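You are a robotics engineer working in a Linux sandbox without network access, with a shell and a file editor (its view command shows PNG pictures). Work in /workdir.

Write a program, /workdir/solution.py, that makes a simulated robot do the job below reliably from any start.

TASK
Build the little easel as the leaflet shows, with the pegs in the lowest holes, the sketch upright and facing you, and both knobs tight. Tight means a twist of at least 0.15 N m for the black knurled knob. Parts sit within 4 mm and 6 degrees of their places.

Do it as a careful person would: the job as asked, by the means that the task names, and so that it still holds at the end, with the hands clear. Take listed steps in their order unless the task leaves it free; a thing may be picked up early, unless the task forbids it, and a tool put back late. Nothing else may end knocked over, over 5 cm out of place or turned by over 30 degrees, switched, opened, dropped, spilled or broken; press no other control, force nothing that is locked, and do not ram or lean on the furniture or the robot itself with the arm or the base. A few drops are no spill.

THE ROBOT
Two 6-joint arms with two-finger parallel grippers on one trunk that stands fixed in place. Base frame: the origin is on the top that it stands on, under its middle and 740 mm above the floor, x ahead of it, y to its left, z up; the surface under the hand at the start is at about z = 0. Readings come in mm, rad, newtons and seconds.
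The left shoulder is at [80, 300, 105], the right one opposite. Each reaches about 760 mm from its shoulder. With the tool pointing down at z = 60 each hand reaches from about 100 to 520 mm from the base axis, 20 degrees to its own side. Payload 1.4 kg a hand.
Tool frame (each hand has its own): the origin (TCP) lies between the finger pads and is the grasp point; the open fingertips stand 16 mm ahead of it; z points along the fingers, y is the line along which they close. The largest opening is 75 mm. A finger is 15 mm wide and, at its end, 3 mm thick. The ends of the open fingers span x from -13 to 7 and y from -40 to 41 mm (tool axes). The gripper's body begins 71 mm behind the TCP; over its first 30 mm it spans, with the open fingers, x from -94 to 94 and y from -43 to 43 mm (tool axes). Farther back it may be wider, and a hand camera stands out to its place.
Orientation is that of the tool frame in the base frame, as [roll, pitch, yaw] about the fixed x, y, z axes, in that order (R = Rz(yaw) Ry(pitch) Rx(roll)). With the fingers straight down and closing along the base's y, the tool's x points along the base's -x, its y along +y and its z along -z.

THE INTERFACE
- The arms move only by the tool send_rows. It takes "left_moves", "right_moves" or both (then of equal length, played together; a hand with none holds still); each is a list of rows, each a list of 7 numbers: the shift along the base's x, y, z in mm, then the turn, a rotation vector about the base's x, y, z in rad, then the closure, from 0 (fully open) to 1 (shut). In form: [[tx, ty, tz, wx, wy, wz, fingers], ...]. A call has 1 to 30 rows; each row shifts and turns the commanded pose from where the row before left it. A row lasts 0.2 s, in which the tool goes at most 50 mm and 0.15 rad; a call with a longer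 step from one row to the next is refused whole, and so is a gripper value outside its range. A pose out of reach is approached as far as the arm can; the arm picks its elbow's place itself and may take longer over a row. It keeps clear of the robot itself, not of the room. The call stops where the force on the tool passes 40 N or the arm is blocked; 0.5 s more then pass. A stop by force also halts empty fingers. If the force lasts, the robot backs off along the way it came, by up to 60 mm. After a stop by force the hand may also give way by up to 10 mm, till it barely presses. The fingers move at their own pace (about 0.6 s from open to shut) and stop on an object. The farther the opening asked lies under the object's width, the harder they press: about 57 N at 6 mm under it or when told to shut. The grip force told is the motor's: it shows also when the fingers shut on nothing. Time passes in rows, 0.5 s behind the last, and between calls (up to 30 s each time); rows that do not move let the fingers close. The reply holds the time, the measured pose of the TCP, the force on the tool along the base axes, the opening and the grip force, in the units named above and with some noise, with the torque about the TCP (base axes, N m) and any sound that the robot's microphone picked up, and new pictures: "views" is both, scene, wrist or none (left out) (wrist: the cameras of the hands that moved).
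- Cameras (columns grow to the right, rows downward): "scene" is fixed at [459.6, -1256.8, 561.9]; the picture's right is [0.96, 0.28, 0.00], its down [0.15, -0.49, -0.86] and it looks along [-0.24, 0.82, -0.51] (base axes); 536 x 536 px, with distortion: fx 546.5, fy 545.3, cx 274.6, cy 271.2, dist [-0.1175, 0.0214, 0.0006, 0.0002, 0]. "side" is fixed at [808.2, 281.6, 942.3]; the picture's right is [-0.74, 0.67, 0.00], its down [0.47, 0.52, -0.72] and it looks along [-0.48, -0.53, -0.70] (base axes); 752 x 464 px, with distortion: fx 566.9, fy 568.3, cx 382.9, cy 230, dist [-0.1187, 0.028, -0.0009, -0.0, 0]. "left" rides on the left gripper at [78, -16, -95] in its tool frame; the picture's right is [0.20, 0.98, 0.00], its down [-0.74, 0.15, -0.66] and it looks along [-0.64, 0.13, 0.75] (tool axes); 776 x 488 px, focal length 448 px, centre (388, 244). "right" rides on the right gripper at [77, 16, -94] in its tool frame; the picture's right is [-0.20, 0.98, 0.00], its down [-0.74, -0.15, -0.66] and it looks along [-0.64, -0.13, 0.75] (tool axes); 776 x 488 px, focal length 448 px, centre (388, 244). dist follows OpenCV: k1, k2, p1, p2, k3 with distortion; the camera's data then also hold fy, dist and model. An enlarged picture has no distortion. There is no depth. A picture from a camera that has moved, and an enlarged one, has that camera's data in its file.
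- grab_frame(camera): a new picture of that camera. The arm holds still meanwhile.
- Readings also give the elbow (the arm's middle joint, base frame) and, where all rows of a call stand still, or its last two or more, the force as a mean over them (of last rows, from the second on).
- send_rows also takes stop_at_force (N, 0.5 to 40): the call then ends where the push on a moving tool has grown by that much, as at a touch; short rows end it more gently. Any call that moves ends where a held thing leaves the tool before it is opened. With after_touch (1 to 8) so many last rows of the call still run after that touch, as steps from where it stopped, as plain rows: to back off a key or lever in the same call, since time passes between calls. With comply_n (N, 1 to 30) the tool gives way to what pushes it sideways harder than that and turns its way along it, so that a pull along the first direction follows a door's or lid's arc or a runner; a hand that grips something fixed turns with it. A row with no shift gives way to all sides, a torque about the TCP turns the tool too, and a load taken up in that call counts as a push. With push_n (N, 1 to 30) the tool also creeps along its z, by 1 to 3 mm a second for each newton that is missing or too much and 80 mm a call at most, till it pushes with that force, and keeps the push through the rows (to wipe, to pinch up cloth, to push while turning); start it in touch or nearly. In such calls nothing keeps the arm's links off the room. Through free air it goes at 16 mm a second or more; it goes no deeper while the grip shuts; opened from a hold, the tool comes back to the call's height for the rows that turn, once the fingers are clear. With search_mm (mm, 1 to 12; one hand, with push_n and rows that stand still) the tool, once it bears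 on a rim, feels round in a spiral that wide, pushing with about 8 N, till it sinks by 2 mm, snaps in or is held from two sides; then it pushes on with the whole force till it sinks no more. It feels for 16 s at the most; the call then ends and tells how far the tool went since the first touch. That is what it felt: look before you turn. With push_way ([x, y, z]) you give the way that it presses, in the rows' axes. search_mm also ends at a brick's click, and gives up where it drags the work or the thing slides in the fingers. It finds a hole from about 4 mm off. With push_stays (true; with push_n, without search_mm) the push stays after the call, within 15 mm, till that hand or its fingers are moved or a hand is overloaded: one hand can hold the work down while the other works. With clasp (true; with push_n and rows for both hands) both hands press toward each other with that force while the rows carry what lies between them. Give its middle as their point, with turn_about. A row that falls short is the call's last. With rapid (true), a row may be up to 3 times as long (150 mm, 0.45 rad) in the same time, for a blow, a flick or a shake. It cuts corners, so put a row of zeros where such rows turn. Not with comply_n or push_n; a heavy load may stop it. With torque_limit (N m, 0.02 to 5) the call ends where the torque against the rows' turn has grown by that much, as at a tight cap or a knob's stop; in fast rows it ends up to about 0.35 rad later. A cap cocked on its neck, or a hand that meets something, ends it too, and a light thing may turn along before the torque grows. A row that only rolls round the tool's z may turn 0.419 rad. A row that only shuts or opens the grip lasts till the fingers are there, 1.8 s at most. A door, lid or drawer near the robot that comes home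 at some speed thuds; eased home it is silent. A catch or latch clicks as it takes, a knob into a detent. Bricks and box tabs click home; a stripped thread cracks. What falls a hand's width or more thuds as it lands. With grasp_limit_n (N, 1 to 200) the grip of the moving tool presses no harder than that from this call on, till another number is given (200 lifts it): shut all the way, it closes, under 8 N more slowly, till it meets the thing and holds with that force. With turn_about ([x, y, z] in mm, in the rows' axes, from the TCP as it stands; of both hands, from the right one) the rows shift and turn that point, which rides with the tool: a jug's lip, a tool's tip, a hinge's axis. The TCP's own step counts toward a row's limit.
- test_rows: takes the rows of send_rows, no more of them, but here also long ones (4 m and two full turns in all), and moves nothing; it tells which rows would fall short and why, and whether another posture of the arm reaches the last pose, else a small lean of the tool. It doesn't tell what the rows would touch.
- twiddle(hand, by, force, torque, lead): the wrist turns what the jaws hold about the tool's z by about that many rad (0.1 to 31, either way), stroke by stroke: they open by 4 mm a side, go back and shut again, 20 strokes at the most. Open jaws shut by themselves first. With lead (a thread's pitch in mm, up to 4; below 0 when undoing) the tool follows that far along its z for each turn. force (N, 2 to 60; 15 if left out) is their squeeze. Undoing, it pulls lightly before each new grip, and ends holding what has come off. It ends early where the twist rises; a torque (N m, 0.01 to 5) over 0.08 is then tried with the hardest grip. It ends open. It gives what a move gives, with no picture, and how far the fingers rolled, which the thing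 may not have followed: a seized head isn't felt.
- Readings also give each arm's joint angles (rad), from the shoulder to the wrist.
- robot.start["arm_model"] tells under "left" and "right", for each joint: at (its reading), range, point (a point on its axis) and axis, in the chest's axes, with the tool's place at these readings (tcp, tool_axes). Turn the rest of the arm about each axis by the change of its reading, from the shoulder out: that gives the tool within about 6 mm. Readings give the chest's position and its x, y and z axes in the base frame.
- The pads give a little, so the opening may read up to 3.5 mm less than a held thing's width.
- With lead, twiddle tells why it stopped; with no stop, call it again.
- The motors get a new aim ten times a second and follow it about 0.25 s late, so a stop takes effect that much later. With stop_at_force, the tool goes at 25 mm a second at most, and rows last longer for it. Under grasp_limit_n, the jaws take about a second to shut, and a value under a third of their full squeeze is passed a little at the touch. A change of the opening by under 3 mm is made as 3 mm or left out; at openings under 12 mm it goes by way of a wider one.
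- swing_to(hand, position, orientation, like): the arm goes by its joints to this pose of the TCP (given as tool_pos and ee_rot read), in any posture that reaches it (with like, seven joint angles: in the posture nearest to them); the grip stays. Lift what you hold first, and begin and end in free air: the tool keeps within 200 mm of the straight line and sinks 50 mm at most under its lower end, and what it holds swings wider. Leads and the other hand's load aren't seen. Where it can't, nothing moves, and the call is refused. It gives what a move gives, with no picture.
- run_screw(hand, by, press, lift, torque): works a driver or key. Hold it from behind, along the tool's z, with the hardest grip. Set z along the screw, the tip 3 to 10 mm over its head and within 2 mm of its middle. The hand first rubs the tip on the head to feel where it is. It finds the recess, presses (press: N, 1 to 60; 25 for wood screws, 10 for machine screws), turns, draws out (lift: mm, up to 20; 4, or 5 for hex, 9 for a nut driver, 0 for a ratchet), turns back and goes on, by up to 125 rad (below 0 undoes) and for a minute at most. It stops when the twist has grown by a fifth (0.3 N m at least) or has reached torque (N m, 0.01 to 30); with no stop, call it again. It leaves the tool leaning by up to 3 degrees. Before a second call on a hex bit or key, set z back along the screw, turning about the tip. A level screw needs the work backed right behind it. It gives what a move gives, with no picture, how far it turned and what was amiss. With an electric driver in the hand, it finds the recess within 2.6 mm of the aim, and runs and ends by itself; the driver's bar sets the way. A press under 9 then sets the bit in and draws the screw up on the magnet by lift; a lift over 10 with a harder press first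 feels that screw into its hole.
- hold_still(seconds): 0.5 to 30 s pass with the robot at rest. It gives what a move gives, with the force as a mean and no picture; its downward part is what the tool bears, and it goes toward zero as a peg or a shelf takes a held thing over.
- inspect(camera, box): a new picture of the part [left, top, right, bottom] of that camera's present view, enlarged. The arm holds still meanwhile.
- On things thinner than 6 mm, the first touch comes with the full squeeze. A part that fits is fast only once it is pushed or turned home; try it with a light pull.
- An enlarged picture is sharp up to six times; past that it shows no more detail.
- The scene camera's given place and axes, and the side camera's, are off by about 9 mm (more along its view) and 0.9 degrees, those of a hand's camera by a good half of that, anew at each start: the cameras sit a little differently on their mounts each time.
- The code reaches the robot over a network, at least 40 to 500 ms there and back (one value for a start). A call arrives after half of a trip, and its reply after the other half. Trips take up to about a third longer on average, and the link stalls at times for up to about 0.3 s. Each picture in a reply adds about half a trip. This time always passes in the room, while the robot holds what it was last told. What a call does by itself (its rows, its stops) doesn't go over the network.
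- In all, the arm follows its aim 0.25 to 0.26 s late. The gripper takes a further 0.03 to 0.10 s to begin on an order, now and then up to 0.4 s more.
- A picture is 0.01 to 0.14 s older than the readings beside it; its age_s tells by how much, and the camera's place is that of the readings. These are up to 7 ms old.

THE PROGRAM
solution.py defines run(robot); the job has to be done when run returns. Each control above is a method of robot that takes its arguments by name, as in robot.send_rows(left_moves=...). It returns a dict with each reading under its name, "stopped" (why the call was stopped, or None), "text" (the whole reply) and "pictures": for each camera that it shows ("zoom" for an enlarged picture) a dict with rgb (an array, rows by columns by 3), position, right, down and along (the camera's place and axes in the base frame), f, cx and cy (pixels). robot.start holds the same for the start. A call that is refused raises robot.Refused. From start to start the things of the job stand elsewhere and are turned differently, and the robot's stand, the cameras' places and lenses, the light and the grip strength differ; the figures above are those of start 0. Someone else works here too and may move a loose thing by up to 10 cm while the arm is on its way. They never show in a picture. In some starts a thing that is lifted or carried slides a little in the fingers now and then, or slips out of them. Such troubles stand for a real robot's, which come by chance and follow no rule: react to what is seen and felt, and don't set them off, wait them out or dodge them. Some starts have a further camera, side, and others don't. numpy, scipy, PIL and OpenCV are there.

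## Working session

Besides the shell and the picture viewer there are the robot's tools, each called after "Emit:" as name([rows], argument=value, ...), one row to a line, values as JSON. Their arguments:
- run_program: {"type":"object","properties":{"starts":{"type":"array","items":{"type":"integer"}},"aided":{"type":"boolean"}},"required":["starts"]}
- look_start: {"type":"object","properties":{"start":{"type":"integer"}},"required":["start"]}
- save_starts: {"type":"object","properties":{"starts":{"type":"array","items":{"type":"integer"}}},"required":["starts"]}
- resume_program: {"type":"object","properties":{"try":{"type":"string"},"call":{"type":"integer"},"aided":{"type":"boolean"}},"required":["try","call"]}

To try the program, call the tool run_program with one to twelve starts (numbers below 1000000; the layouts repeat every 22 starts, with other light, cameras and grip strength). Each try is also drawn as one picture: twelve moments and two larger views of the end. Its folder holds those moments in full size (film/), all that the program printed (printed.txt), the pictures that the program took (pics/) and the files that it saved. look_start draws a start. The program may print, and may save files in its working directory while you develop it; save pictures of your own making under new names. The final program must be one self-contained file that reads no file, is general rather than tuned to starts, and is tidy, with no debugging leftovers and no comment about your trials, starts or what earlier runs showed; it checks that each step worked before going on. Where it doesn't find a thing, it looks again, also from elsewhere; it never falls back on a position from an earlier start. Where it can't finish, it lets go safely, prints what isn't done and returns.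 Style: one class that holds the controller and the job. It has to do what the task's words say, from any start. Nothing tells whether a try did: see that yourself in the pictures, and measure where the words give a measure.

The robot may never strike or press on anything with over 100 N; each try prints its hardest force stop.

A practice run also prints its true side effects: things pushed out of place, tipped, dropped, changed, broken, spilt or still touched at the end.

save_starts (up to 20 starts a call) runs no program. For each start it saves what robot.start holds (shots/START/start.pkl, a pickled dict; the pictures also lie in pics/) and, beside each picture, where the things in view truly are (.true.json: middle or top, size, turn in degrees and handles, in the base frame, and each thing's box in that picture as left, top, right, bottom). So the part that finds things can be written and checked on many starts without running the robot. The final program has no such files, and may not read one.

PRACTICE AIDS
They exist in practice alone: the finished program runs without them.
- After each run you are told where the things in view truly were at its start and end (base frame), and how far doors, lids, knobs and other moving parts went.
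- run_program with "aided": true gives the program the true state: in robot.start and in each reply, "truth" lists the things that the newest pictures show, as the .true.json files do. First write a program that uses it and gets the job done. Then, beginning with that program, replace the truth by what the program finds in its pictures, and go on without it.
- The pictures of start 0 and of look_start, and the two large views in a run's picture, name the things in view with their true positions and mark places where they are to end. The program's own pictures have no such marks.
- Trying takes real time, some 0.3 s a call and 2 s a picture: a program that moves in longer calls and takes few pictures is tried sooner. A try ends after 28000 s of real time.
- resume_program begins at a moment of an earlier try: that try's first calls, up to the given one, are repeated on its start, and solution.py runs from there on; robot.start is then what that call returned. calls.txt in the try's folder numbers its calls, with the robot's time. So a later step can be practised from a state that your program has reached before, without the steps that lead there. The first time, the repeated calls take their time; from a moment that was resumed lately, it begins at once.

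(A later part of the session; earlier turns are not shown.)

```bash
cd /workdir; ls -la; wc -l *.py; nproc; free -g
```

```text
total 4028
drwxr-xr-x  8 agent agent    4096 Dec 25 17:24 .
drwxr-xr-x 22 root  root     4096 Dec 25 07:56 ..
drwxr-xr-x  2 agent agent    4096 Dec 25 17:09 __pycache__
-rw-r--r--  1 agent agent    4465 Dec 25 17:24 arm.py
-rw-r--r--  1 agent agent    1914 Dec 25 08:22 ba.py
-rw-r--r--  1 agent agent   19468 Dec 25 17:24 core.py
-rw-r--r--  1 agent agent    4959 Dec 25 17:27 devk.py
-rw-r--r--  1 agent agent     243 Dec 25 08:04 dump.py
-rw-r--r--  1 agent agent    1933 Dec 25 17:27 fake.py
-rw-r--r--  1 agent agent     624 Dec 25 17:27 fk2.py
-rw-r--r--  1 agent agent   15785 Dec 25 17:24 geo.py
-rw-r--r--  1 agent agent   17121 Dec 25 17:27 job.py
-rw-r--r--  1 agent agent     779 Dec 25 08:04 lay.py
-rw-r--r--  1 agent agent 1863999 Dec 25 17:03 m.png
-rw-r--r--  1 agent agent 2091640 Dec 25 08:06 m2.png
-rw-r--r--  1 agent agent     636 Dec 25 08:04 mont.py
drwxr-xr-x  2 agent agent    4096 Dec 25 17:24 old
-rw-r--r--  1 agent agent     484 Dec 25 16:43 ov.py
drwxr-xr-x  2 agent agent    4096 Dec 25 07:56 pics
drwxr-xr-x 19 agent agent    4096 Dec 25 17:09 runs
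drwxr-xr-x 42 agent agent    4096 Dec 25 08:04 shots
-rw-r--r--  1 agent agent    1437 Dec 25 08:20 show.py
-rw-r--r--  1 agent agent     722 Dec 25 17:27 solution.py
drwxr-xr-x  3 agent agent    4096 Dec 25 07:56 start0
-rw-r--r--  1 agent agent    1218 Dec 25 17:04 stiff.py
-rw-r--r--  1 agent agent    1741 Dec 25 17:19 t14.py
-rw-r--r--  1 agent agent    7839 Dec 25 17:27 things.py
   86 arm.py
   26 ba.py
  382 core.py
   76 devk.py
    6 dump.py
   32 fake.py
   14 fk2.py
  354 geo.py
  312 job.py
   13 lay.py
   13 mont.py
    6 ov.py
   24 show.py
   16 solution.py
   23 stiff.py
   32 t14.py
  133 things.py
 1548 total
2
               total        used        free      shared  buff/cache   available
Mem:               3           0           3           0           0           3
Swap:              0           0           0
```

```bash
cd /workdir; cat geo.py arm.py
```

```text
import cv2
import numpy as np
from scipy.spatial import ConvexHull
from scipy.spatial.transform import Rotation

X, Y, Z = np.eye(3)


# ---------------------------------------------------------------- rigid motions (4 x 4, mm)

def unit(v):
    return np.asarray(v, float) / np.linalg.norm(v)


def cross(a, b):
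    return a[..., [1, 2, 0]] * b[..., [2, 0, 1]] - a[..., [2, 0, 1]] * b[..., [1, 2, 0]]


def rot(vector):
    return cv2.Rodrigues(np.array(vector, float))[0]


def rotvec(R):
    return Rotation.from_matrix(R[:3, :3]).as_rotvec()


def frame(p=(0, 0, 0), R=None):
    T = np.eye(4)
    T[:3, 3] = p
    if R is not None:
        T[:3, :3] = R
    return T


def shift(x=0.0, y=0.0, z=0.0):
    return frame((x, y, z))


def turn(axis, degrees):
    return frame(R=rot(np.asarray(axis, float) * np.radians(degrees)))


def flat(x, y, yaw):
    return shift(x, y) @ turn(Z, yaw)


def about(point, T):
    """The motion T, made about this point instead of the origin."""
    return frame(point) @ T @ frame(-np.array(point, float))


def inv(T):
    return frame(-T[:3, :3].T @ T[:3, 3], T[:3, :3].T)


def apply(T, points):
    return np.asarray(points, float) @ T[:3, :3].T + T[:3, 3]


def twist(d):
    return frame(d[:3], rot(d[3:]))


def untwist(T):
    return np.r_[T[:3, 3], rotvec(T)]


def adjoint(T):
    """Carries a small change of pose (shift, turn) from the frame T into the frame in which T is given."""
    R = T[:3, :3]
    return np.block([[R, np.cross(np.eye(3), T[:3, 3]) @ R], [0 * R, R]])


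def between(A, B, share):
    return A @ twist(share * untwist(inv(A) @ B))


def heading(T):
    return np.degrees(np.arctan2(T[1, 0], T[0, 0]))


def wrap(degrees, period=360.0):
    return (degrees + period / 2) % period - period / 2


def gap(A, B):
    """Distance in mm and angle in degrees between two poses."""
    return np.linalg.norm(A[:3, 3] - B[:3, 3]), np.degrees(np.linalg.norm(rotvec(inv(A) @ B)))


def spread(mm, degrees):
    """Standard deviations of a pose along and about its own axes."""
    return np.r_[np.broadcast_to(mm, 3), np.radians(np.broadcast_to(degrees, 3))]


# ---------------------------------------------------------------- shapes
# A shape is a dict of "edges" (rows: end, end, the two faces' normals, the darker side or zeros),
# "rods" (base, axis, radius, length) and "solids" (convex, rows: normal and distance).

def shape(*pieces):
    return {key: [item for piece in pieces for item in piece.get(key, [])] for key in ("edges", "rods", "solids")}


def prism(outline, axis, low, high):
    """A convex outline, given in the two other axes, drawn out along an axis."""
    way = np.eye(3)[axis]
    ring = np.insert(np.array(outline, float), axis, 0.0, axis=1)
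    after = np.roll(ring, -1, axis=0)
    normals = np.array([unit(cross(b - a, way)) for a, b in zip(ring, after)])
    normals *= np.sign(normals[0] @ (ring[0] - ring.mean(0)))
    edges = []
    for a, b, n, before in zip(ring, after, normals, np.roll(normals, 1, axis=0)):
        edges += [(a + low * way, b + low * way, n, -way, 0 * n), (a + high * way, b + high * way, n, way, 0 * n),
                  (a + low * way, a + high * way, n, before, 0 * n)]
    planes = [[*n, n @ a] for a, n in zip(ring, normals)] + [[*way, high], [*-way, -low]]
    return {"edges": edges, "solids": [np.array(planes)]}


def rectangle(u0, u1, v0, v1):
    return [(u0, v0), (u1, v0), (u1, v1), (u0, v1)]


def circle(u, v, radius, corners=12):
    angles = np.arange(corners) * 2 * np.pi / corners
    radius *= 1 + (np.pi / corners) ** 2 / 3
    return list(zip(u + radius * np.cos(angles), v + radius * np.sin(angles)))


def box(x0, x1, y0, y1, z0, z1):
    return prism(rectangle(x0, x1, y0, y1), 2, z0, z1)


def opening(outline, axis, level, facing, dark=1.0, skip=()):
    """The rim of a hole in the face that lies at this level and looks along or against the axis."""
    normal = np.eye(3)[axis] * facing
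    ring = np.insert(np.array(outline, float), axis, level, axis=1)
    edges = []
    for i, (a, b) in enumerate(zip(ring, np.roll(ring, -1, axis=0))):
        inward = unit(cross(b - a, normal))
        if i not in skip:
            edges.append((a, b, normal, normal, dark * inward * np.sign(inward @ (ring.mean(0) - a))))
    return {"edges": edges}


def rod(u, v, radius, low, high, ends=(True, True)):
    """A cylinder along z."""
    body = prism(circle(u, v, radius, 16), 2, low, high)
    rims = [e for i, e in enumerate(body["edges"]) if i % 3 < 2 and ends[i % 3]]
    return {"edges": rims, "solids": body["solids"], "rods": [(np.array([u, v, low]), Z, radius, high - low)]}


def corners(x0, x1, y0, y1, z0, z1):
    return np.array([[x, y, z] for x in (x0, x1) for y in (y0, y1) for z in (z0, z1)], float)


def hull(points):
    return np.unique((ConvexHull(points).equations * [1, 1, 1, -1]).round(5), axis=0)


def skin(corners, spacing):
    """Points spread over the surface of the corners' convex hull."""
    points = []
    for triangle in corners[ConvexHull(corners).simplices]:
        count = int(np.ptp(triangle, axis=0).max() / spacing * 3) + 1
        i, j = np.triu_indices(count + 1)
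        points.append(np.c_[i, j - i, count - j] / count @ triangle)
    points = np.concatenate(points)
    return np.r_[corners, points[np.unique(np.round(points / spacing), axis=0, return_index=True)[1]]]


def wire(model, spacing=8.0):
    """Points along a shape's edges."""
    lines = [edge[:2] for edge in model["edges"]] + [(a, a + axis * length) for a, axis, _, length in model["rods"]]
    points = np.concatenate([np.linspace(a, b, int(np.linalg.norm(b - a) / spacing) + 2) for a, b in lines])
    return points[np.unique(np.round(points / 3), axis=0, return_index=True)[1]]


def moved(solids, T):
    return [np.c_[s[:, :3] @ T[:3, :3].T, s[:, 3] + s[:, :3] @ T[:3, :3].T @ T[:3, 3]] for s in solids]


# ---------------------------------------------------------------- pictures

def camera_pose(picture):
    axes = np.array([picture["right"], picture["down"], picture["along"]], float).T
    return frame(picture["position"], Rotation.from_matrix(axes).as_matrix())


def make_view(picture):
    """An undistorted picture with its lens and the channels in which edges are sought."""
    rgb = np.ascontiguousarray(picture["rgb"])
    f, centre = picture["f"], np.array([picture["cx"], picture["cy"]], float) - 0.5
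    if picture.get("dist") is not None and np.any(picture["dist"]):
        given = np.array([[f, 0, centre[0]], [0, picture.get("fy", f), centre[1]], [0, 0, 1]])
        wanted = np.array([[f, 0, centre[0]], [0, f, centre[1]], [0, 0, 1]])
        rgb = cv2.undistort(rgb, given, np.array(picture["dist"], float), None, wanted)
    soft = cv2.GaussianBlur(rgb.astype(np.float32), (0, 0), 0.7)
    red, green, blue = np.moveaxis(np.sqrt(soft / np.percentile(soft[::4, ::4, 1], 90) + 0.05), 2, 0)
    channels = np.dstack([(red + green + blue) / 3, 1.2 * (red - blue)]).astype(np.float32)
    grain = np.median(np.linalg.norm(channels[::3, 2:] - channels[::3, :-2], axis=2)) / 2
    return {"rgb": rgb, "channels": channels, "grain": 0.005 + 1.5 * grain, "f": f, "centre": centre,
            "pose": camera_pose(picture)}


def pixels(view, points):
    """Where points, given in the camera's frame, show in its picture."""
    return points[..., :2] / np.maximum(points[..., 2:], 1.0) * view["f"] + view["centre"]


def in_picture(view, uv, margin=0):
    height, width = view["rgb"].shape[:2]
    return (uv >= margin).all(-1) & (uv[..., 0] < width - 1 - margin) & (uv[..., 1] < height - 1 - margin)


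def behind(points, eye, solids, inset):
    """Which points lie behind one of the convex solids, seen from the eye."""
    covered = np.zeros(len(points), bool)
    for planes in solids:
        room = planes[:, 3] - inset - planes[:, :3] @ eye
        rate = (points - eye) @ planes[:, :3].T
        at = room / np.where(np.abs(rate) < 1e-9, 1e-9, rate)
        covered |= np.where(rate < 0, at, 0).max(1) < np.where(rate >= 0, at, 1).min(1).clip(None, 1)
    return covered


def visible_pieces(view, model, T, others=(), size=12.0):
    """Short pieces of the model's edges that the picture should show: middle, half span, darker side."""
    eye = inv(T)[:3, 3]
    edges = np.array(model["edges"]).reshape(-1, 5, 3)
    sight = eye - (edges[:, 0] + edges[:, 1]) / 2
    sight /= np.linalg.norm(sight, axis=1)[:, None]
    edges = list(edges[np.maximum((sight * edges[:, 2]).sum(1), (sight * edges[:, 3]).sum(1)) > 0.08])
    for base, axis, radius, length in model["rods"]:
        out = eye - base - axis * ((eye - base) @ axis)
        ratio = min(radius / np.linalg.norm(out), 1.0)
        for side in (-1, 1):
            a = base + radius * (ratio * unit(out) + side * np.sqrt(1 - ratio ** 2) * cross(axis, unit(out)))
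            edges.append(np.array([a, a + axis * length, 0 * a, 0 * a, 0 * a]))
    if not edges:
        return np.zeros((3, 0, 3))
    edges = np.array(edges)
    ends = pixels(view, apply(T, edges[:, :2]))
    lengths = np.linalg.norm(ends[:, 0] - ends[:, 1], axis=1)
    counts = np.where(lengths < 1.5, 0, np.clip(np.round(lengths / size), 1, 60)).astype(int)
    index = np.repeat(np.arange(len(edges)), counts)
    share = (np.arange(len(index)) - np.repeat(np.cumsum(counts) - counts, counts) + 0.5) / counts[index]
    span = (edges[:, 1] - edges[:, 0])[index]
    middle = edges[index, 0] + span * share[:, None]
    seen = apply(T, middle)
    uv = pixels(view, seen)
    keep = (seen[:, 2] > 15) & in_picture(view, uv, 3) & ~behind(middle, eye, model["solids"], 0.5)
    keep[keep] = ~behind(seen[keep], np.zeros(3), others, -0.7)
    return middle[keep], (span / counts[index, None] / 2)[keep], edges[index, 4][keep]


def edge_profiles(view, T, pieces, reach):
    """How much of an edge there is across each piece, and how the piece moves across itself with the pose."""
    middle, half, dark = pieces
    seen = apply(T, middle)
    uv = pixels(view, seen)
    along = (pixels(view, apply(T, middle + half)) - pixels(view, apply(T, middle - half))) / 2
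    normal = along[:, ::-1] * [1, -1] / np.linalg.norm(along, axis=1)[:, None]
    steps = np.arange(-reach - 1, reach + 2)
    grid = (uv[:, None, None] + along[:, None, None] * np.linspace(-0.7, 0.7, 5)[None, :, None, None]
            + normal[:, None, None] * steps[None, None, :, None]).astype(np.float32)
    samples = cv2.remap(view["channels"], grid.reshape(-1, len(steps), 2), None, cv2.INTER_LINEAR,
                        borderMode=cv2.BORDER_REPLICATE).reshape(len(uv), 5, len(steps), 2).mean(1)
    slope = (samples[:, 2:] - samples[:, :-2]) / 2
    strength = np.linalg.norm(slope, axis=2)
    darker = np.sign(((pixels(view, apply(T, middle + dark * 0.1)) - uv) * normal).sum(1).round(6))
    strength[slope[:, :, 0] * darker[:, None] > 0] *= 0.25
    pull = view["f"] / seen[:, 2:] * np.c_[normal, -(normal * seen[:, :2]).sum(1) / seen[:, 2]] @ T[:3, :3]
    return strength, np.c_[pull, cross(middle, pull)]


def edge_peaks(view, strength, most=8):
    """Offsets in pixels and weights (0 to 1) of the clearest edges in each profile."""
    left, mid, right = strength[:, :-2], strength[:, 1:-1], strength[:, 2:]
    height = np.where((mid > left) & (mid >= right), mid, 0.0)
    order = np.argsort(-height, axis=1)[:, :most]
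    left, mid, right, height = (np.take_along_axis(a, order, 1) for a in (left, mid, right, height))
    fine = np.clip(0.5 * (left - right) / np.minimum(left - 2 * mid + right, -1e-9), -0.5, 0.5)
    weight = height ** 4 / (height ** 4 + view["grain"] ** 4) * (0.5 + 0.5 * height / (height + 0.04))
    return order + 1 + fine - (strength.shape[1] - 1) / 2, weight


def align(offsets, weights, J, root, start, tolerance, rounds):
    """Pulls many guesses of a pose's change (in units of root) onto the nearest edges; gives them with scores."""
    A = J @ root
    outer = (A[:, :, None] * A[:, None, :]).reshape(len(A), -1)
    guesses = start
    for width in np.geomspace(tolerance[0], tolerance[1], rounds):
        miss = offsets[None] - (guesses @ A.T)[:, :, None]
        like = weights[None] * np.exp(-0.5 * (miss / width) ** 2)
        total = like.sum(2) + 0.1
        trust = like.sum(2) / total * (like * weights[None]).sum(2) / total / (3 * width ** 2)
        aim = (like * offsets[None]).sum(2) / (like.sum(2) + 1e-12)
        H = (trust @ outer).reshape(-1, A.shape[1], A.shape[1]) + np.eye(A.shape[1])
        guesses = np.linalg.solve(H, ((trust * aim) @ A)[:, :, None])[:, :, 0]
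    like = (weights[None] * np.exp(-0.5 * ((offsets[None] - (guesses @ A.T)[:, :, None]) / 1.2) ** 2)).max(2)
    return guesses, like, trust


def search(view, model, T, others, root, change, random):
    """The likeliest change of the pose T within the doubt (root of its covariance), sought around the given one."""
    pose = T @ twist(change)
    pieces = visible_pieces(view, model, pose, others, 18.0)
    if len(pieces[0]) < 5:
        return change
    sway = np.linalg.norm(edge_profiles(view, pose, pieces, 1)[1] @ root, axis=1)
    reach = int(np.clip(3.3 * np.percentile(sway, 90), 6, 90))
    strength, J = edge_profiles(view, pose, pieces, reach)
    offsets, weights = edge_peaks(view, strength)
    width, A = max(reach / 14, 1.5), J @ root
    cells = np.arange(-reach, reach + 1)
    table = (weights[:, :, None] * np.exp(-0.5 * ((offsets[:, :, None] - cells) / width) ** 2)).max(1)
    here = np.linalg.solve(root, change)
    guesses = np.r_[[here], random.normal(size=(3000, 6)) * random.uniform(0.3, 1.5, (3000, 1))]
    if change.any():
        loose = np.linalg.cholesky(np.linalg.inv(A.T @ A / (3 * len(A) * width ** 2) + np.eye(6)))
        guesses[1:] = here + 1.5 * guesses[1:] @ loose.T
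    for jitter in (0.35, 0.15, 0.0):
        at = np.clip(np.round((guesses - here) @ A.T).astype(int) + reach, 0, 2 * reach)
        guesses = guesses[np.argsort(0.4 * (guesses ** 2).sum(1) - table[np.arange(len(A)), at].sum(1))[:50]]
        if jitter:
            guesses = np.r_[guesses, np.repeat(guesses, 25, axis=0) + jitter * random.normal(size=(1250, 6))]
    guesses, like, _ = align(offsets + (J @ change)[:, None], weights, J, root, np.r_[guesses, [here]], (width, 1.0), 7)
    best = root @ guesses[np.argmax(like.sum(1) - 0.4 * (guesses ** 2).sum(1))]
    return untwist(inv(T) @ pose @ twist(best - change))


def fit(view, model, T, doubt, others=()):
    """The model's pose in the camera's frame, from a guess and its doubt (deviations or a covariance).

    Gives the pose, what the picture alone tells about it (the inverse of a covariance), the share
    of the expected edges that were found, and how many pieces were expected."""
    cover = np.diag(doubt ** 2) if np.ndim(doubt) == 1 else doubt
    root = np.linalg.cholesky(cover + 1e-12 * np.eye(6))
    random = np.random.default_rng(0)
    change = np.zeros(6)
    for _ in range(2):
        change = search(view, model, T, others, root, change, random)
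    for widths in ((2.5, 1.0), (1.2, 0.7)):
        pose = T @ twist(change)
        pieces = visible_pieces(view, model, pose, others)
        if len(pieces[0]) < 5:
            return {"pose": T, "share": 0.0, "pieces": 0}
        strength, J = edge_profiles(view, pose, pieces, 7)
        offsets, weights = edge_peaks(view, strength, 3)
        start = np.linalg.solve(root, change)[None]
        guesses, like, trust = align(offsets + (J @ change)[:, None], weights, J, root, start, widths, 5)
        change = untwist(inv(T) @ pose @ twist(root @ guesses[0] - change))
    return {"pose": T @ twist(change), "info": (J.T * trust[0]) @ J, "pull": np.linalg.solve(root.T, guesses[0]),
            "share": float((like[0] > 0.25).mean()), "pieces": len(J), "odds": float(np.linalg.norm(guesses[0]))}
from geo import *

# ---------------------------------------------------------------- the right arm, which does the whole job

STAND = np.array([60.0, -300.0, 0.0])
LINKS = np.array([[0, 0, 0], [20, 0, 105], [0, 0, 264], [-60, 0, 245], [0, 0, 73.9], [0, 0, 0]])
AXES = [2, 1, 1, 1, 0, 2]
REACH = np.array([44, 0, 167.0])
LIMITS = np.array([[-2.0, -1.536, 0.45, -1.536, -1.536, -2.059], [2.0, 2.059, 3.054, 1.536, 1.536, 2.059]])
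FLEX = np.radians([0, 0.04, 0.06, 0.55, 0.4, 0.4])
PLAY = np.radians([0.25, 0.22, 0.25, 0.3, 0.3, 0.35])
MOUNT = twist([77.8, 16.1, -95.3, -0.5154, -0.6321, 1.6896])


def spin(axis, angles):
    """Turns about x, y or z (0, 1, 2) by an array of angles in rad."""
    T = np.tile(np.eye(4), np.shape(angles) + (1, 1))
    i, j = (axis + 1) % 3, (axis + 2) % 3
    T[..., i, i] = T[..., j, j] = np.cos(angles)
    T[..., j, i] = np.sin(angles)
    T[..., i, j] = -np.sin(angles)
    return T


def chain(q):
    """The frames of the six links and of the tool, for one or many sets of joint angles."""
    T, frames = frame(STAND), []
    for i, (link, axis) in enumerate(zip(LINKS, AXES)):
        T = T @ frame(link) @ spin(axis, q[..., i])
        frames.append(T)
    return np.stack(frames + [T @ frame(REACH)], axis=-3)


def joints(T):
    """The joint angles for one or many poses of the tool; a pose out of reach gives a straight elbow."""
    wrist = T[..., :3, 3] - T[..., :3, :3] @ REACH - STAND
    pan = np.arctan2(wrist[..., 1], wrist[..., 0])
    R = spin(2, -pan) @ T
    pitch = np.arctan2(R[..., 0, 2], R[..., 2, 2]) % (2 * np.pi)
    out = np.hypot(wrist[..., 0], wrist[..., 1]) - LINKS[1, 0] - LINKS[4, 2] * np.sin(pitch)
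    up = wrist[..., 2] - LINKS[1, 2] - LINKS[4, 2] * np.cos(pitch)
    upper, fore = np.linalg.norm(LINKS[2:4], axis=1)
    bend = np.arccos(np.clip((out ** 2 + up ** 2 - upper ** 2 - fore ** 2) / (2 * upper * fore), -1, 1))
    shoulder = np.arctan2(out, up) - np.arctan2(fore * np.sin(bend), upper + fore * np.cos(bend))
    elbow = bend - np.arctan2(LINKS[3, 0], LINKS[3, 2])
    return np.stack([pan, shoulder, elbow, pitch - shoulder - elbow, -np.arcsin(np.clip(R[..., 1, 2], -1, 1)),
                     np.arctan2(R[..., 1, 0], R[..., 1, 1])], axis=-1)


def burden(q):
    """The torque in N m that the arm's own weight puts on each joint, roughly."""
    F = chain(q)
    at = F[:, :3, 3]
    masses = [((at[1] + at[2]) / 2, 1.2, 2), ((at[2] + at[3]) / 2, 0.9, 3), ((at[3] + at[4]) / 2, 0.45, 4),
              (apply(F[5], [0, 0, 36]), 0.35, 5), (apply(F[6], [-38, 0, -85]), 0.7, 6)]
    axes = F[np.arange(6), :3, AXES]
    return sum(np.where(np.arange(6) < count, (cross(place - at[:6], -Z) * axes).sum(1), 0) * kg * 0.00981
               for place, kg, count in masses)


def arm_pieces():
    """Convex pieces of the arm: the link that carries each, the way it goes as the fingers open, planes, points."""
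    tip = np.r_[corners(-7, 4.5, 0, 3.3, 16, 16), corners(-31, 5, 0, 8, -11, -11)]
    root = np.r_[corners(-31, 5, 0, 8, -11, -11), corners(-62, 5, 1, 22, -45, -45), corners(-93, 5, 3, 22, -55, -71)]
    camera = apply(MOUNT, corners(-12, 12, -12, 12, -27, -1))
    stalk = np.r_[corners(-12, -12, -7, 7, -116, -101), apply(MOUNT, corners(-7, 7, -7, 7, -21, -7))]
    pieces = [(6, 0, camera, 10), (6, 0, stalk, 11), (6, 0, corners(-94, 10, -43, 43, -101, -71), 14),
              (6, 0, corners(-77, -11, -33, 33, -200, -101), 22), (3, 0, corners(-76, 34, -36, 36, -36, 106), 24),
              (2, 0, corners(-85, -5, -32, 32, 0, 235), 30), (1, 0, corners(-38, 38, -42, 42, 0, 305), 38)]
    pieces += [(6, side, part * [1, side, 1], pitch) for part, pitch in ((tip, 6), (root, 11)) for side in (1, -1)]
    return [(link, side, hull(part), skin(np.unique(part, axis=0), pitch)) for link, side, part, pitch in pieces]


def finger_outline(width):
    """The outline of the two fingers as the hand's camera sees it, in the tool's frame."""
    edges = []
    for side in (1, -1):
        points = [[4.5, 0, 16], [-6.8, 0, 16], [-52.7, 2.6, -35], [4.5, 3.3, 16], [4.7, 8, -11.3], [5, 21.9, -45]]
        tip, heel, slope, outer, kink, root = (points + Y * width / 2) * [1, side, 1]
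        edges += [(heel, slope, X, X, side * Y), (outer, kink, X, X, -side * Y), (kink, root, X, X, -side * Y),
                  (tip, outer, X, X, -Z)]
    return shape({"edges": edges})


ARM = arm_pieces()
ROBOT = [corners(-50, 50, -50, 50, 0, 900), corners(0, 500, 250, 350, 0, 450)]
```

```bash
cd /workdir; cat things.py
```

```text
from collections import namedtuple
from arm import *

# ---------------------------------------------------------------- the kit
# Each part has its origin under its middle or between its holes, x to the easel's front and z up;
# a brace has it under its tall side, and a peg at its tip, with z toward its head.

POSTS = (-60, 60)


def bar(x0, x1, half, height, hole):
    holes = [opening(hole(y), 2, z, facing) for y in POSTS for z, facing in ((height, 1), (0, -1))]
    return shape(box(x0, x1, -half, half, 0, height), *holes)


def square(half):
    return lambda y: rectangle(-half, half, y - half, y + half)


SHAPES = {
    "plinth": shape(box(-70, 83, -100, 100, 2, 28), opening(rectangle(37.8, 74, -76, 76), 2, 28, 1, 0),
                    *[opening(square(9.2)(y), 2, 28, 1, skip=(3,)) for y in POSTS],
                    *[opening(rectangle(-60.5, -9.2, y - 4.3, y + 4.3), 2, 28, 1, skip=(1,)) for y in POSTS]),
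    "trough": shape(prism([(-17, -72), (-14, -75), (14, -75), (17, -72), (17, 72), (14, 75), (-14, 75), (-17, 72)],
                          2, 0, 16)),
    "upright": shape(box(-9, 9, -9, 9, 0, 210), rod(0, 0, 3, 210, 234, (False, True)),
                     *[opening(circle(0, z, 4.15, 8), 0, 9 * f, f) for z in (65.5, 110.5, 155.5) for f in (1, -1)]),
    "brace": shape(prism([(0, 0), (0, 46), (-14, 46), (-50, 14), (-50, 0)], 1, -4, 4)),
    "peg": shape(rod(0, 0, 4, 0, 31, (True, False)), rod(0, 0, 9, 31, 54, (True, False)),
                 opening(circle(0, 0, 7.5, 16), 2, 55, 1, 0)),
    "ledge": shape(bar(-16, 35, 95, 24, square(9.6)), opening(rectangle(15.5, 22.5, -66, 66), 2, 24, 1)),
    "sketch": shape(box(-3, 3, -65, 65, 0, 100)),
    "clamp": bar(-16, 32, 85, 20, square(10)),
    "rail": bar(-13, 13, 85, 14, lambda y: circle(0, y, 4.2, 8)),
    "knob": shape(rod(0, 0, 14.8, 0, 16), opening(circle(0, 0, 3, 8), 2, 16, 1)),
    "holder": shape(box(-15, 95, -85, 85, 0, 20)),
}
WIRES = {name: wire(model) for name, model in SHAPES.items()}
STOWED = {"sketch": shift(0, 0, 6), "brace 1": shift(85, -65, 8), "brace 2": shift(85, -20, 8),
          "peg 1": shift(65, 22, 3), "peg 2": shift(65, 66, 3)}
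LYING = shift(117, 0, 9) @ turn(Y, -90)
PARTS = ["plinth", "holder", "sketch", "trough", "upright 1", "upright 2", "brace 1", "brace 2", "peg 1", "peg 2",
         "ledge", "clamp", "rail", "knob 1", "knob 2"]


def kind(name):
    return name.split()[0]


def grasp(point, down, across, lean):
    """The tool's pose on a part. A lean above 0 lifts the camera, one below 0 lowers it."""
    z = rot(np.radians(lean) * across) @ down
    return frame(point, np.c_[cross(across, z), across, z])


def tipped(point, down, across, lean):
    """A grasp that has the fingertips' deepest corner level with this point, and their middle over it."""
    return grasp(point - down * 5.7 * abs(np.sin(np.radians(lean))), down, across, lean) @ shift(1, 0, -16)


def alike(name):
    """The turns that do not change a part's shape."""
    count = {"trough": 2, "upright": 2, "rail": 2, "peg": 24, "knob": 24}.get(kind(name), 1)
    return np.array([turn(Z, 360 * i / count) for i in range(count)])


WAYS = (1, -1)
WIDTHS = {"plinth": 35.7, "trough": 34, "upright": 18, "brace": 8, "peg": 18, "ledge": 51, "sketch": 6, "clamp": 48,
          "rail": 26, "knob": 30}
# Grasps as (cost, the tool's pose on the part).
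GRASPS = {
    "trough": [(abs(y) / 30 + abs(lean) / 30, tipped((0, y, 9), -Z, X, lean)) for y in (0, -20, 20) for lean in (0, -10, 10, -20)],
    "upright": [((z - 50) / 40 + abs(lean + 30) / 25, tipped(z * Z + 5.5 * down, down, cross(down, Z), lean))
                for z in (50, 65, 80, 100) for down in (X, Y) for lean in (-36, -30, -24, -16, -8, 0)],
    "brace": [(abs(x + 17) / 10 + abs(z - 16) / 10, tipped((x, 0, z), -Z, way * Y, lean))
              for x in (-13, -17, -21) for z in (16, 20) for way in WAYS for lean in range(-56, 30, 4)],
    "peg": [(abs(lean) / 60, tipped((0, 0, 34), -Z, X, lean) @ shift(-np.radians(lean) * 6))
            for lean in (-45, -40, -35, -25, -15, 0, 15, 25, 35, 40, 45)],
    "sketch": [(abs(y) / 60 + abs(lean) / 90, tipped((0, y, 74), -Z, way * X, lean))
               for y in range(-45, 46, 15) for way in WAYS for lean in range(-50, 31, 10)],
    "knob": [(abs(lean + 33) / 20, tipped((0, 0, 3), -Z, X, lean) @ shift(-np.radians(lean) * 5)) for lean in (-39, -33, -27)],
}
for name, x, z in (("ledge", 9.5, 5), ("clamp", 8, 4), ("rail", 0, 3)):
    GRASPS[name] = [(abs(y) / 25 + abs(lean) / 40, tipped((x, y, z), -Z, way * X, lean))
                    for y in (0, -10, 10, -20, 20) for way in WAYS for lean in range(-45, 15, 5)]
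GRASPS["ledge"] += [(y / 20 - 3, tipped((9.5, way * y, z), -Z, way * X, lean))
                    for y in (76, 80, 84) for z in (3, 6) for way in WAYS for lean in (-44, -47, -50)]
# Grasps by which the growing easel is slid over the table.
HANDLES = {
    "plinth": [(abs(lean + 10) / 20, tipped((-28, side * 82.2, 21), -Z, way * Y, lean))
               for side in WAYS for way in WAYS for lean in (0, -10, -20)],
    "upright": [(z / 40 + abs(lean - 25) / 25, tipped(z * Z + 8 * down, down, cross(Z, down), lean))
                for z in (75, 85, 100) for down in (Y, -Y) for lean in (12, 20, 28, 34)],
    "ledge": [(y / 20 - 3, tipped((9.5, way * y, 3), -Z, way * X, lean))
              for y in (74, 78, 82) for way in WAYS for lean in (-56, -62, -68)],
}
SEATS = {"trough": shift(55.7, 0, 23), "ledge": shift(z=78.5), "sketch": shift(19, 0, 95), "clamp": shift(z=190),
         "rail": shift(z=214)}
for number, y in enumerate(POSTS, 1):
    SEATS |= {f"upright {number}": shift(0, y, 4), f"brace {number}": shift(-9.5, y, 18),
              f"peg {number}": shift(-22, y, 69.5) @ turn(Y, 90), f"knob {number}": shift(0, y, 228)}
ORDER = ["trough", "upright 1", "upright 2", "brace 1", "brace 2", "peg 1", "peg 2", "ledge", "sketch", "clamp", "rail",
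         "knob 1", "knob 2"]

# A part goes in with one corner ahead, slides till that corner bears, and then is set straight.
# entry: its height over the seat at the first touch; clear: how much higher it has to come in;
# corner: the leading one; tilt: about x and y; dip: how far the corner then sinks; slide: from where to where;
# rise: how much later a second hole meets its post; sides: the signs of x that may lead.
Lead = namedtuple("Lead", "entry clear corner tilt dip slide rise sides", defaults=(0, WAYS))
LEADS = {"trough": Lead(5, 0, (17, 75), (1.2, 6), 3, (-2, 2)),
         "upright": Lead(24, 0, (9, 9), (4, 4), 1.3, (-1.8, 2), 0, (1,)),
         "brace": Lead(10, 0, (0, 4), (8, 1.5), 1.2, (-2.2, 1.5), 0, (1,)),
         "peg": Lead(31, 0, (2.8, 2.8), (7, 7), 1, (-1.5, 1.8)),
         "ledge": Lead(135.5, 24, (9, 69), (4, 4), 1.3, (1.8, -6), 8.4),
         "sketch": Lead(7.5, 0, (3, 65), (1.5, 8), 0.9, (-1.8, 1.8), 0, (1,)),
         "clamp": Lead(24, 24, (9, 69), (4, 4), 1.3, (1.5, -6), 8.4),
         "rail": Lead(24, 0, (2, 62), (2.5, 5), 0.5, (1, -5), 5.2),
         "knob": Lead(10, 0, (2, 2), (0, 0), 0, (0, 0))}


def lead_in(name, sides):
    """The poses, seen from its seat, by which a part finds its way in."""
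    lead = LEADS[kind(name)]
    (start, end), steps = lead.slide, []
    for level in (0, lead.rise)[:1 + (lead.rise > 0)]:
        touch = -level - lead.dip
        steps += [(start, 4 - level, 1), (start, touch - 2, 1), (end, touch - 2.5, 1), (end, touch - 3.5, 1)]
    deep = min(lead.entry + 1, lead.rise + 10)
    steps += [(end / 2, -deep, 0), (0, -deep, 0)]
    tilt = np.radians([-sides[1] * lead.tilt[0], sides[0] * lead.tilt[1], 0])
    corner = np.r_[np.multiply(sides, lead.corner), 0]
    return np.array([shift(*np.multiply(sides, aside), max(lead.entry + height, -1.5)) @ about(corner, frame(R=rot(share * tilt)))
                     for aside, height, share in steps])
```

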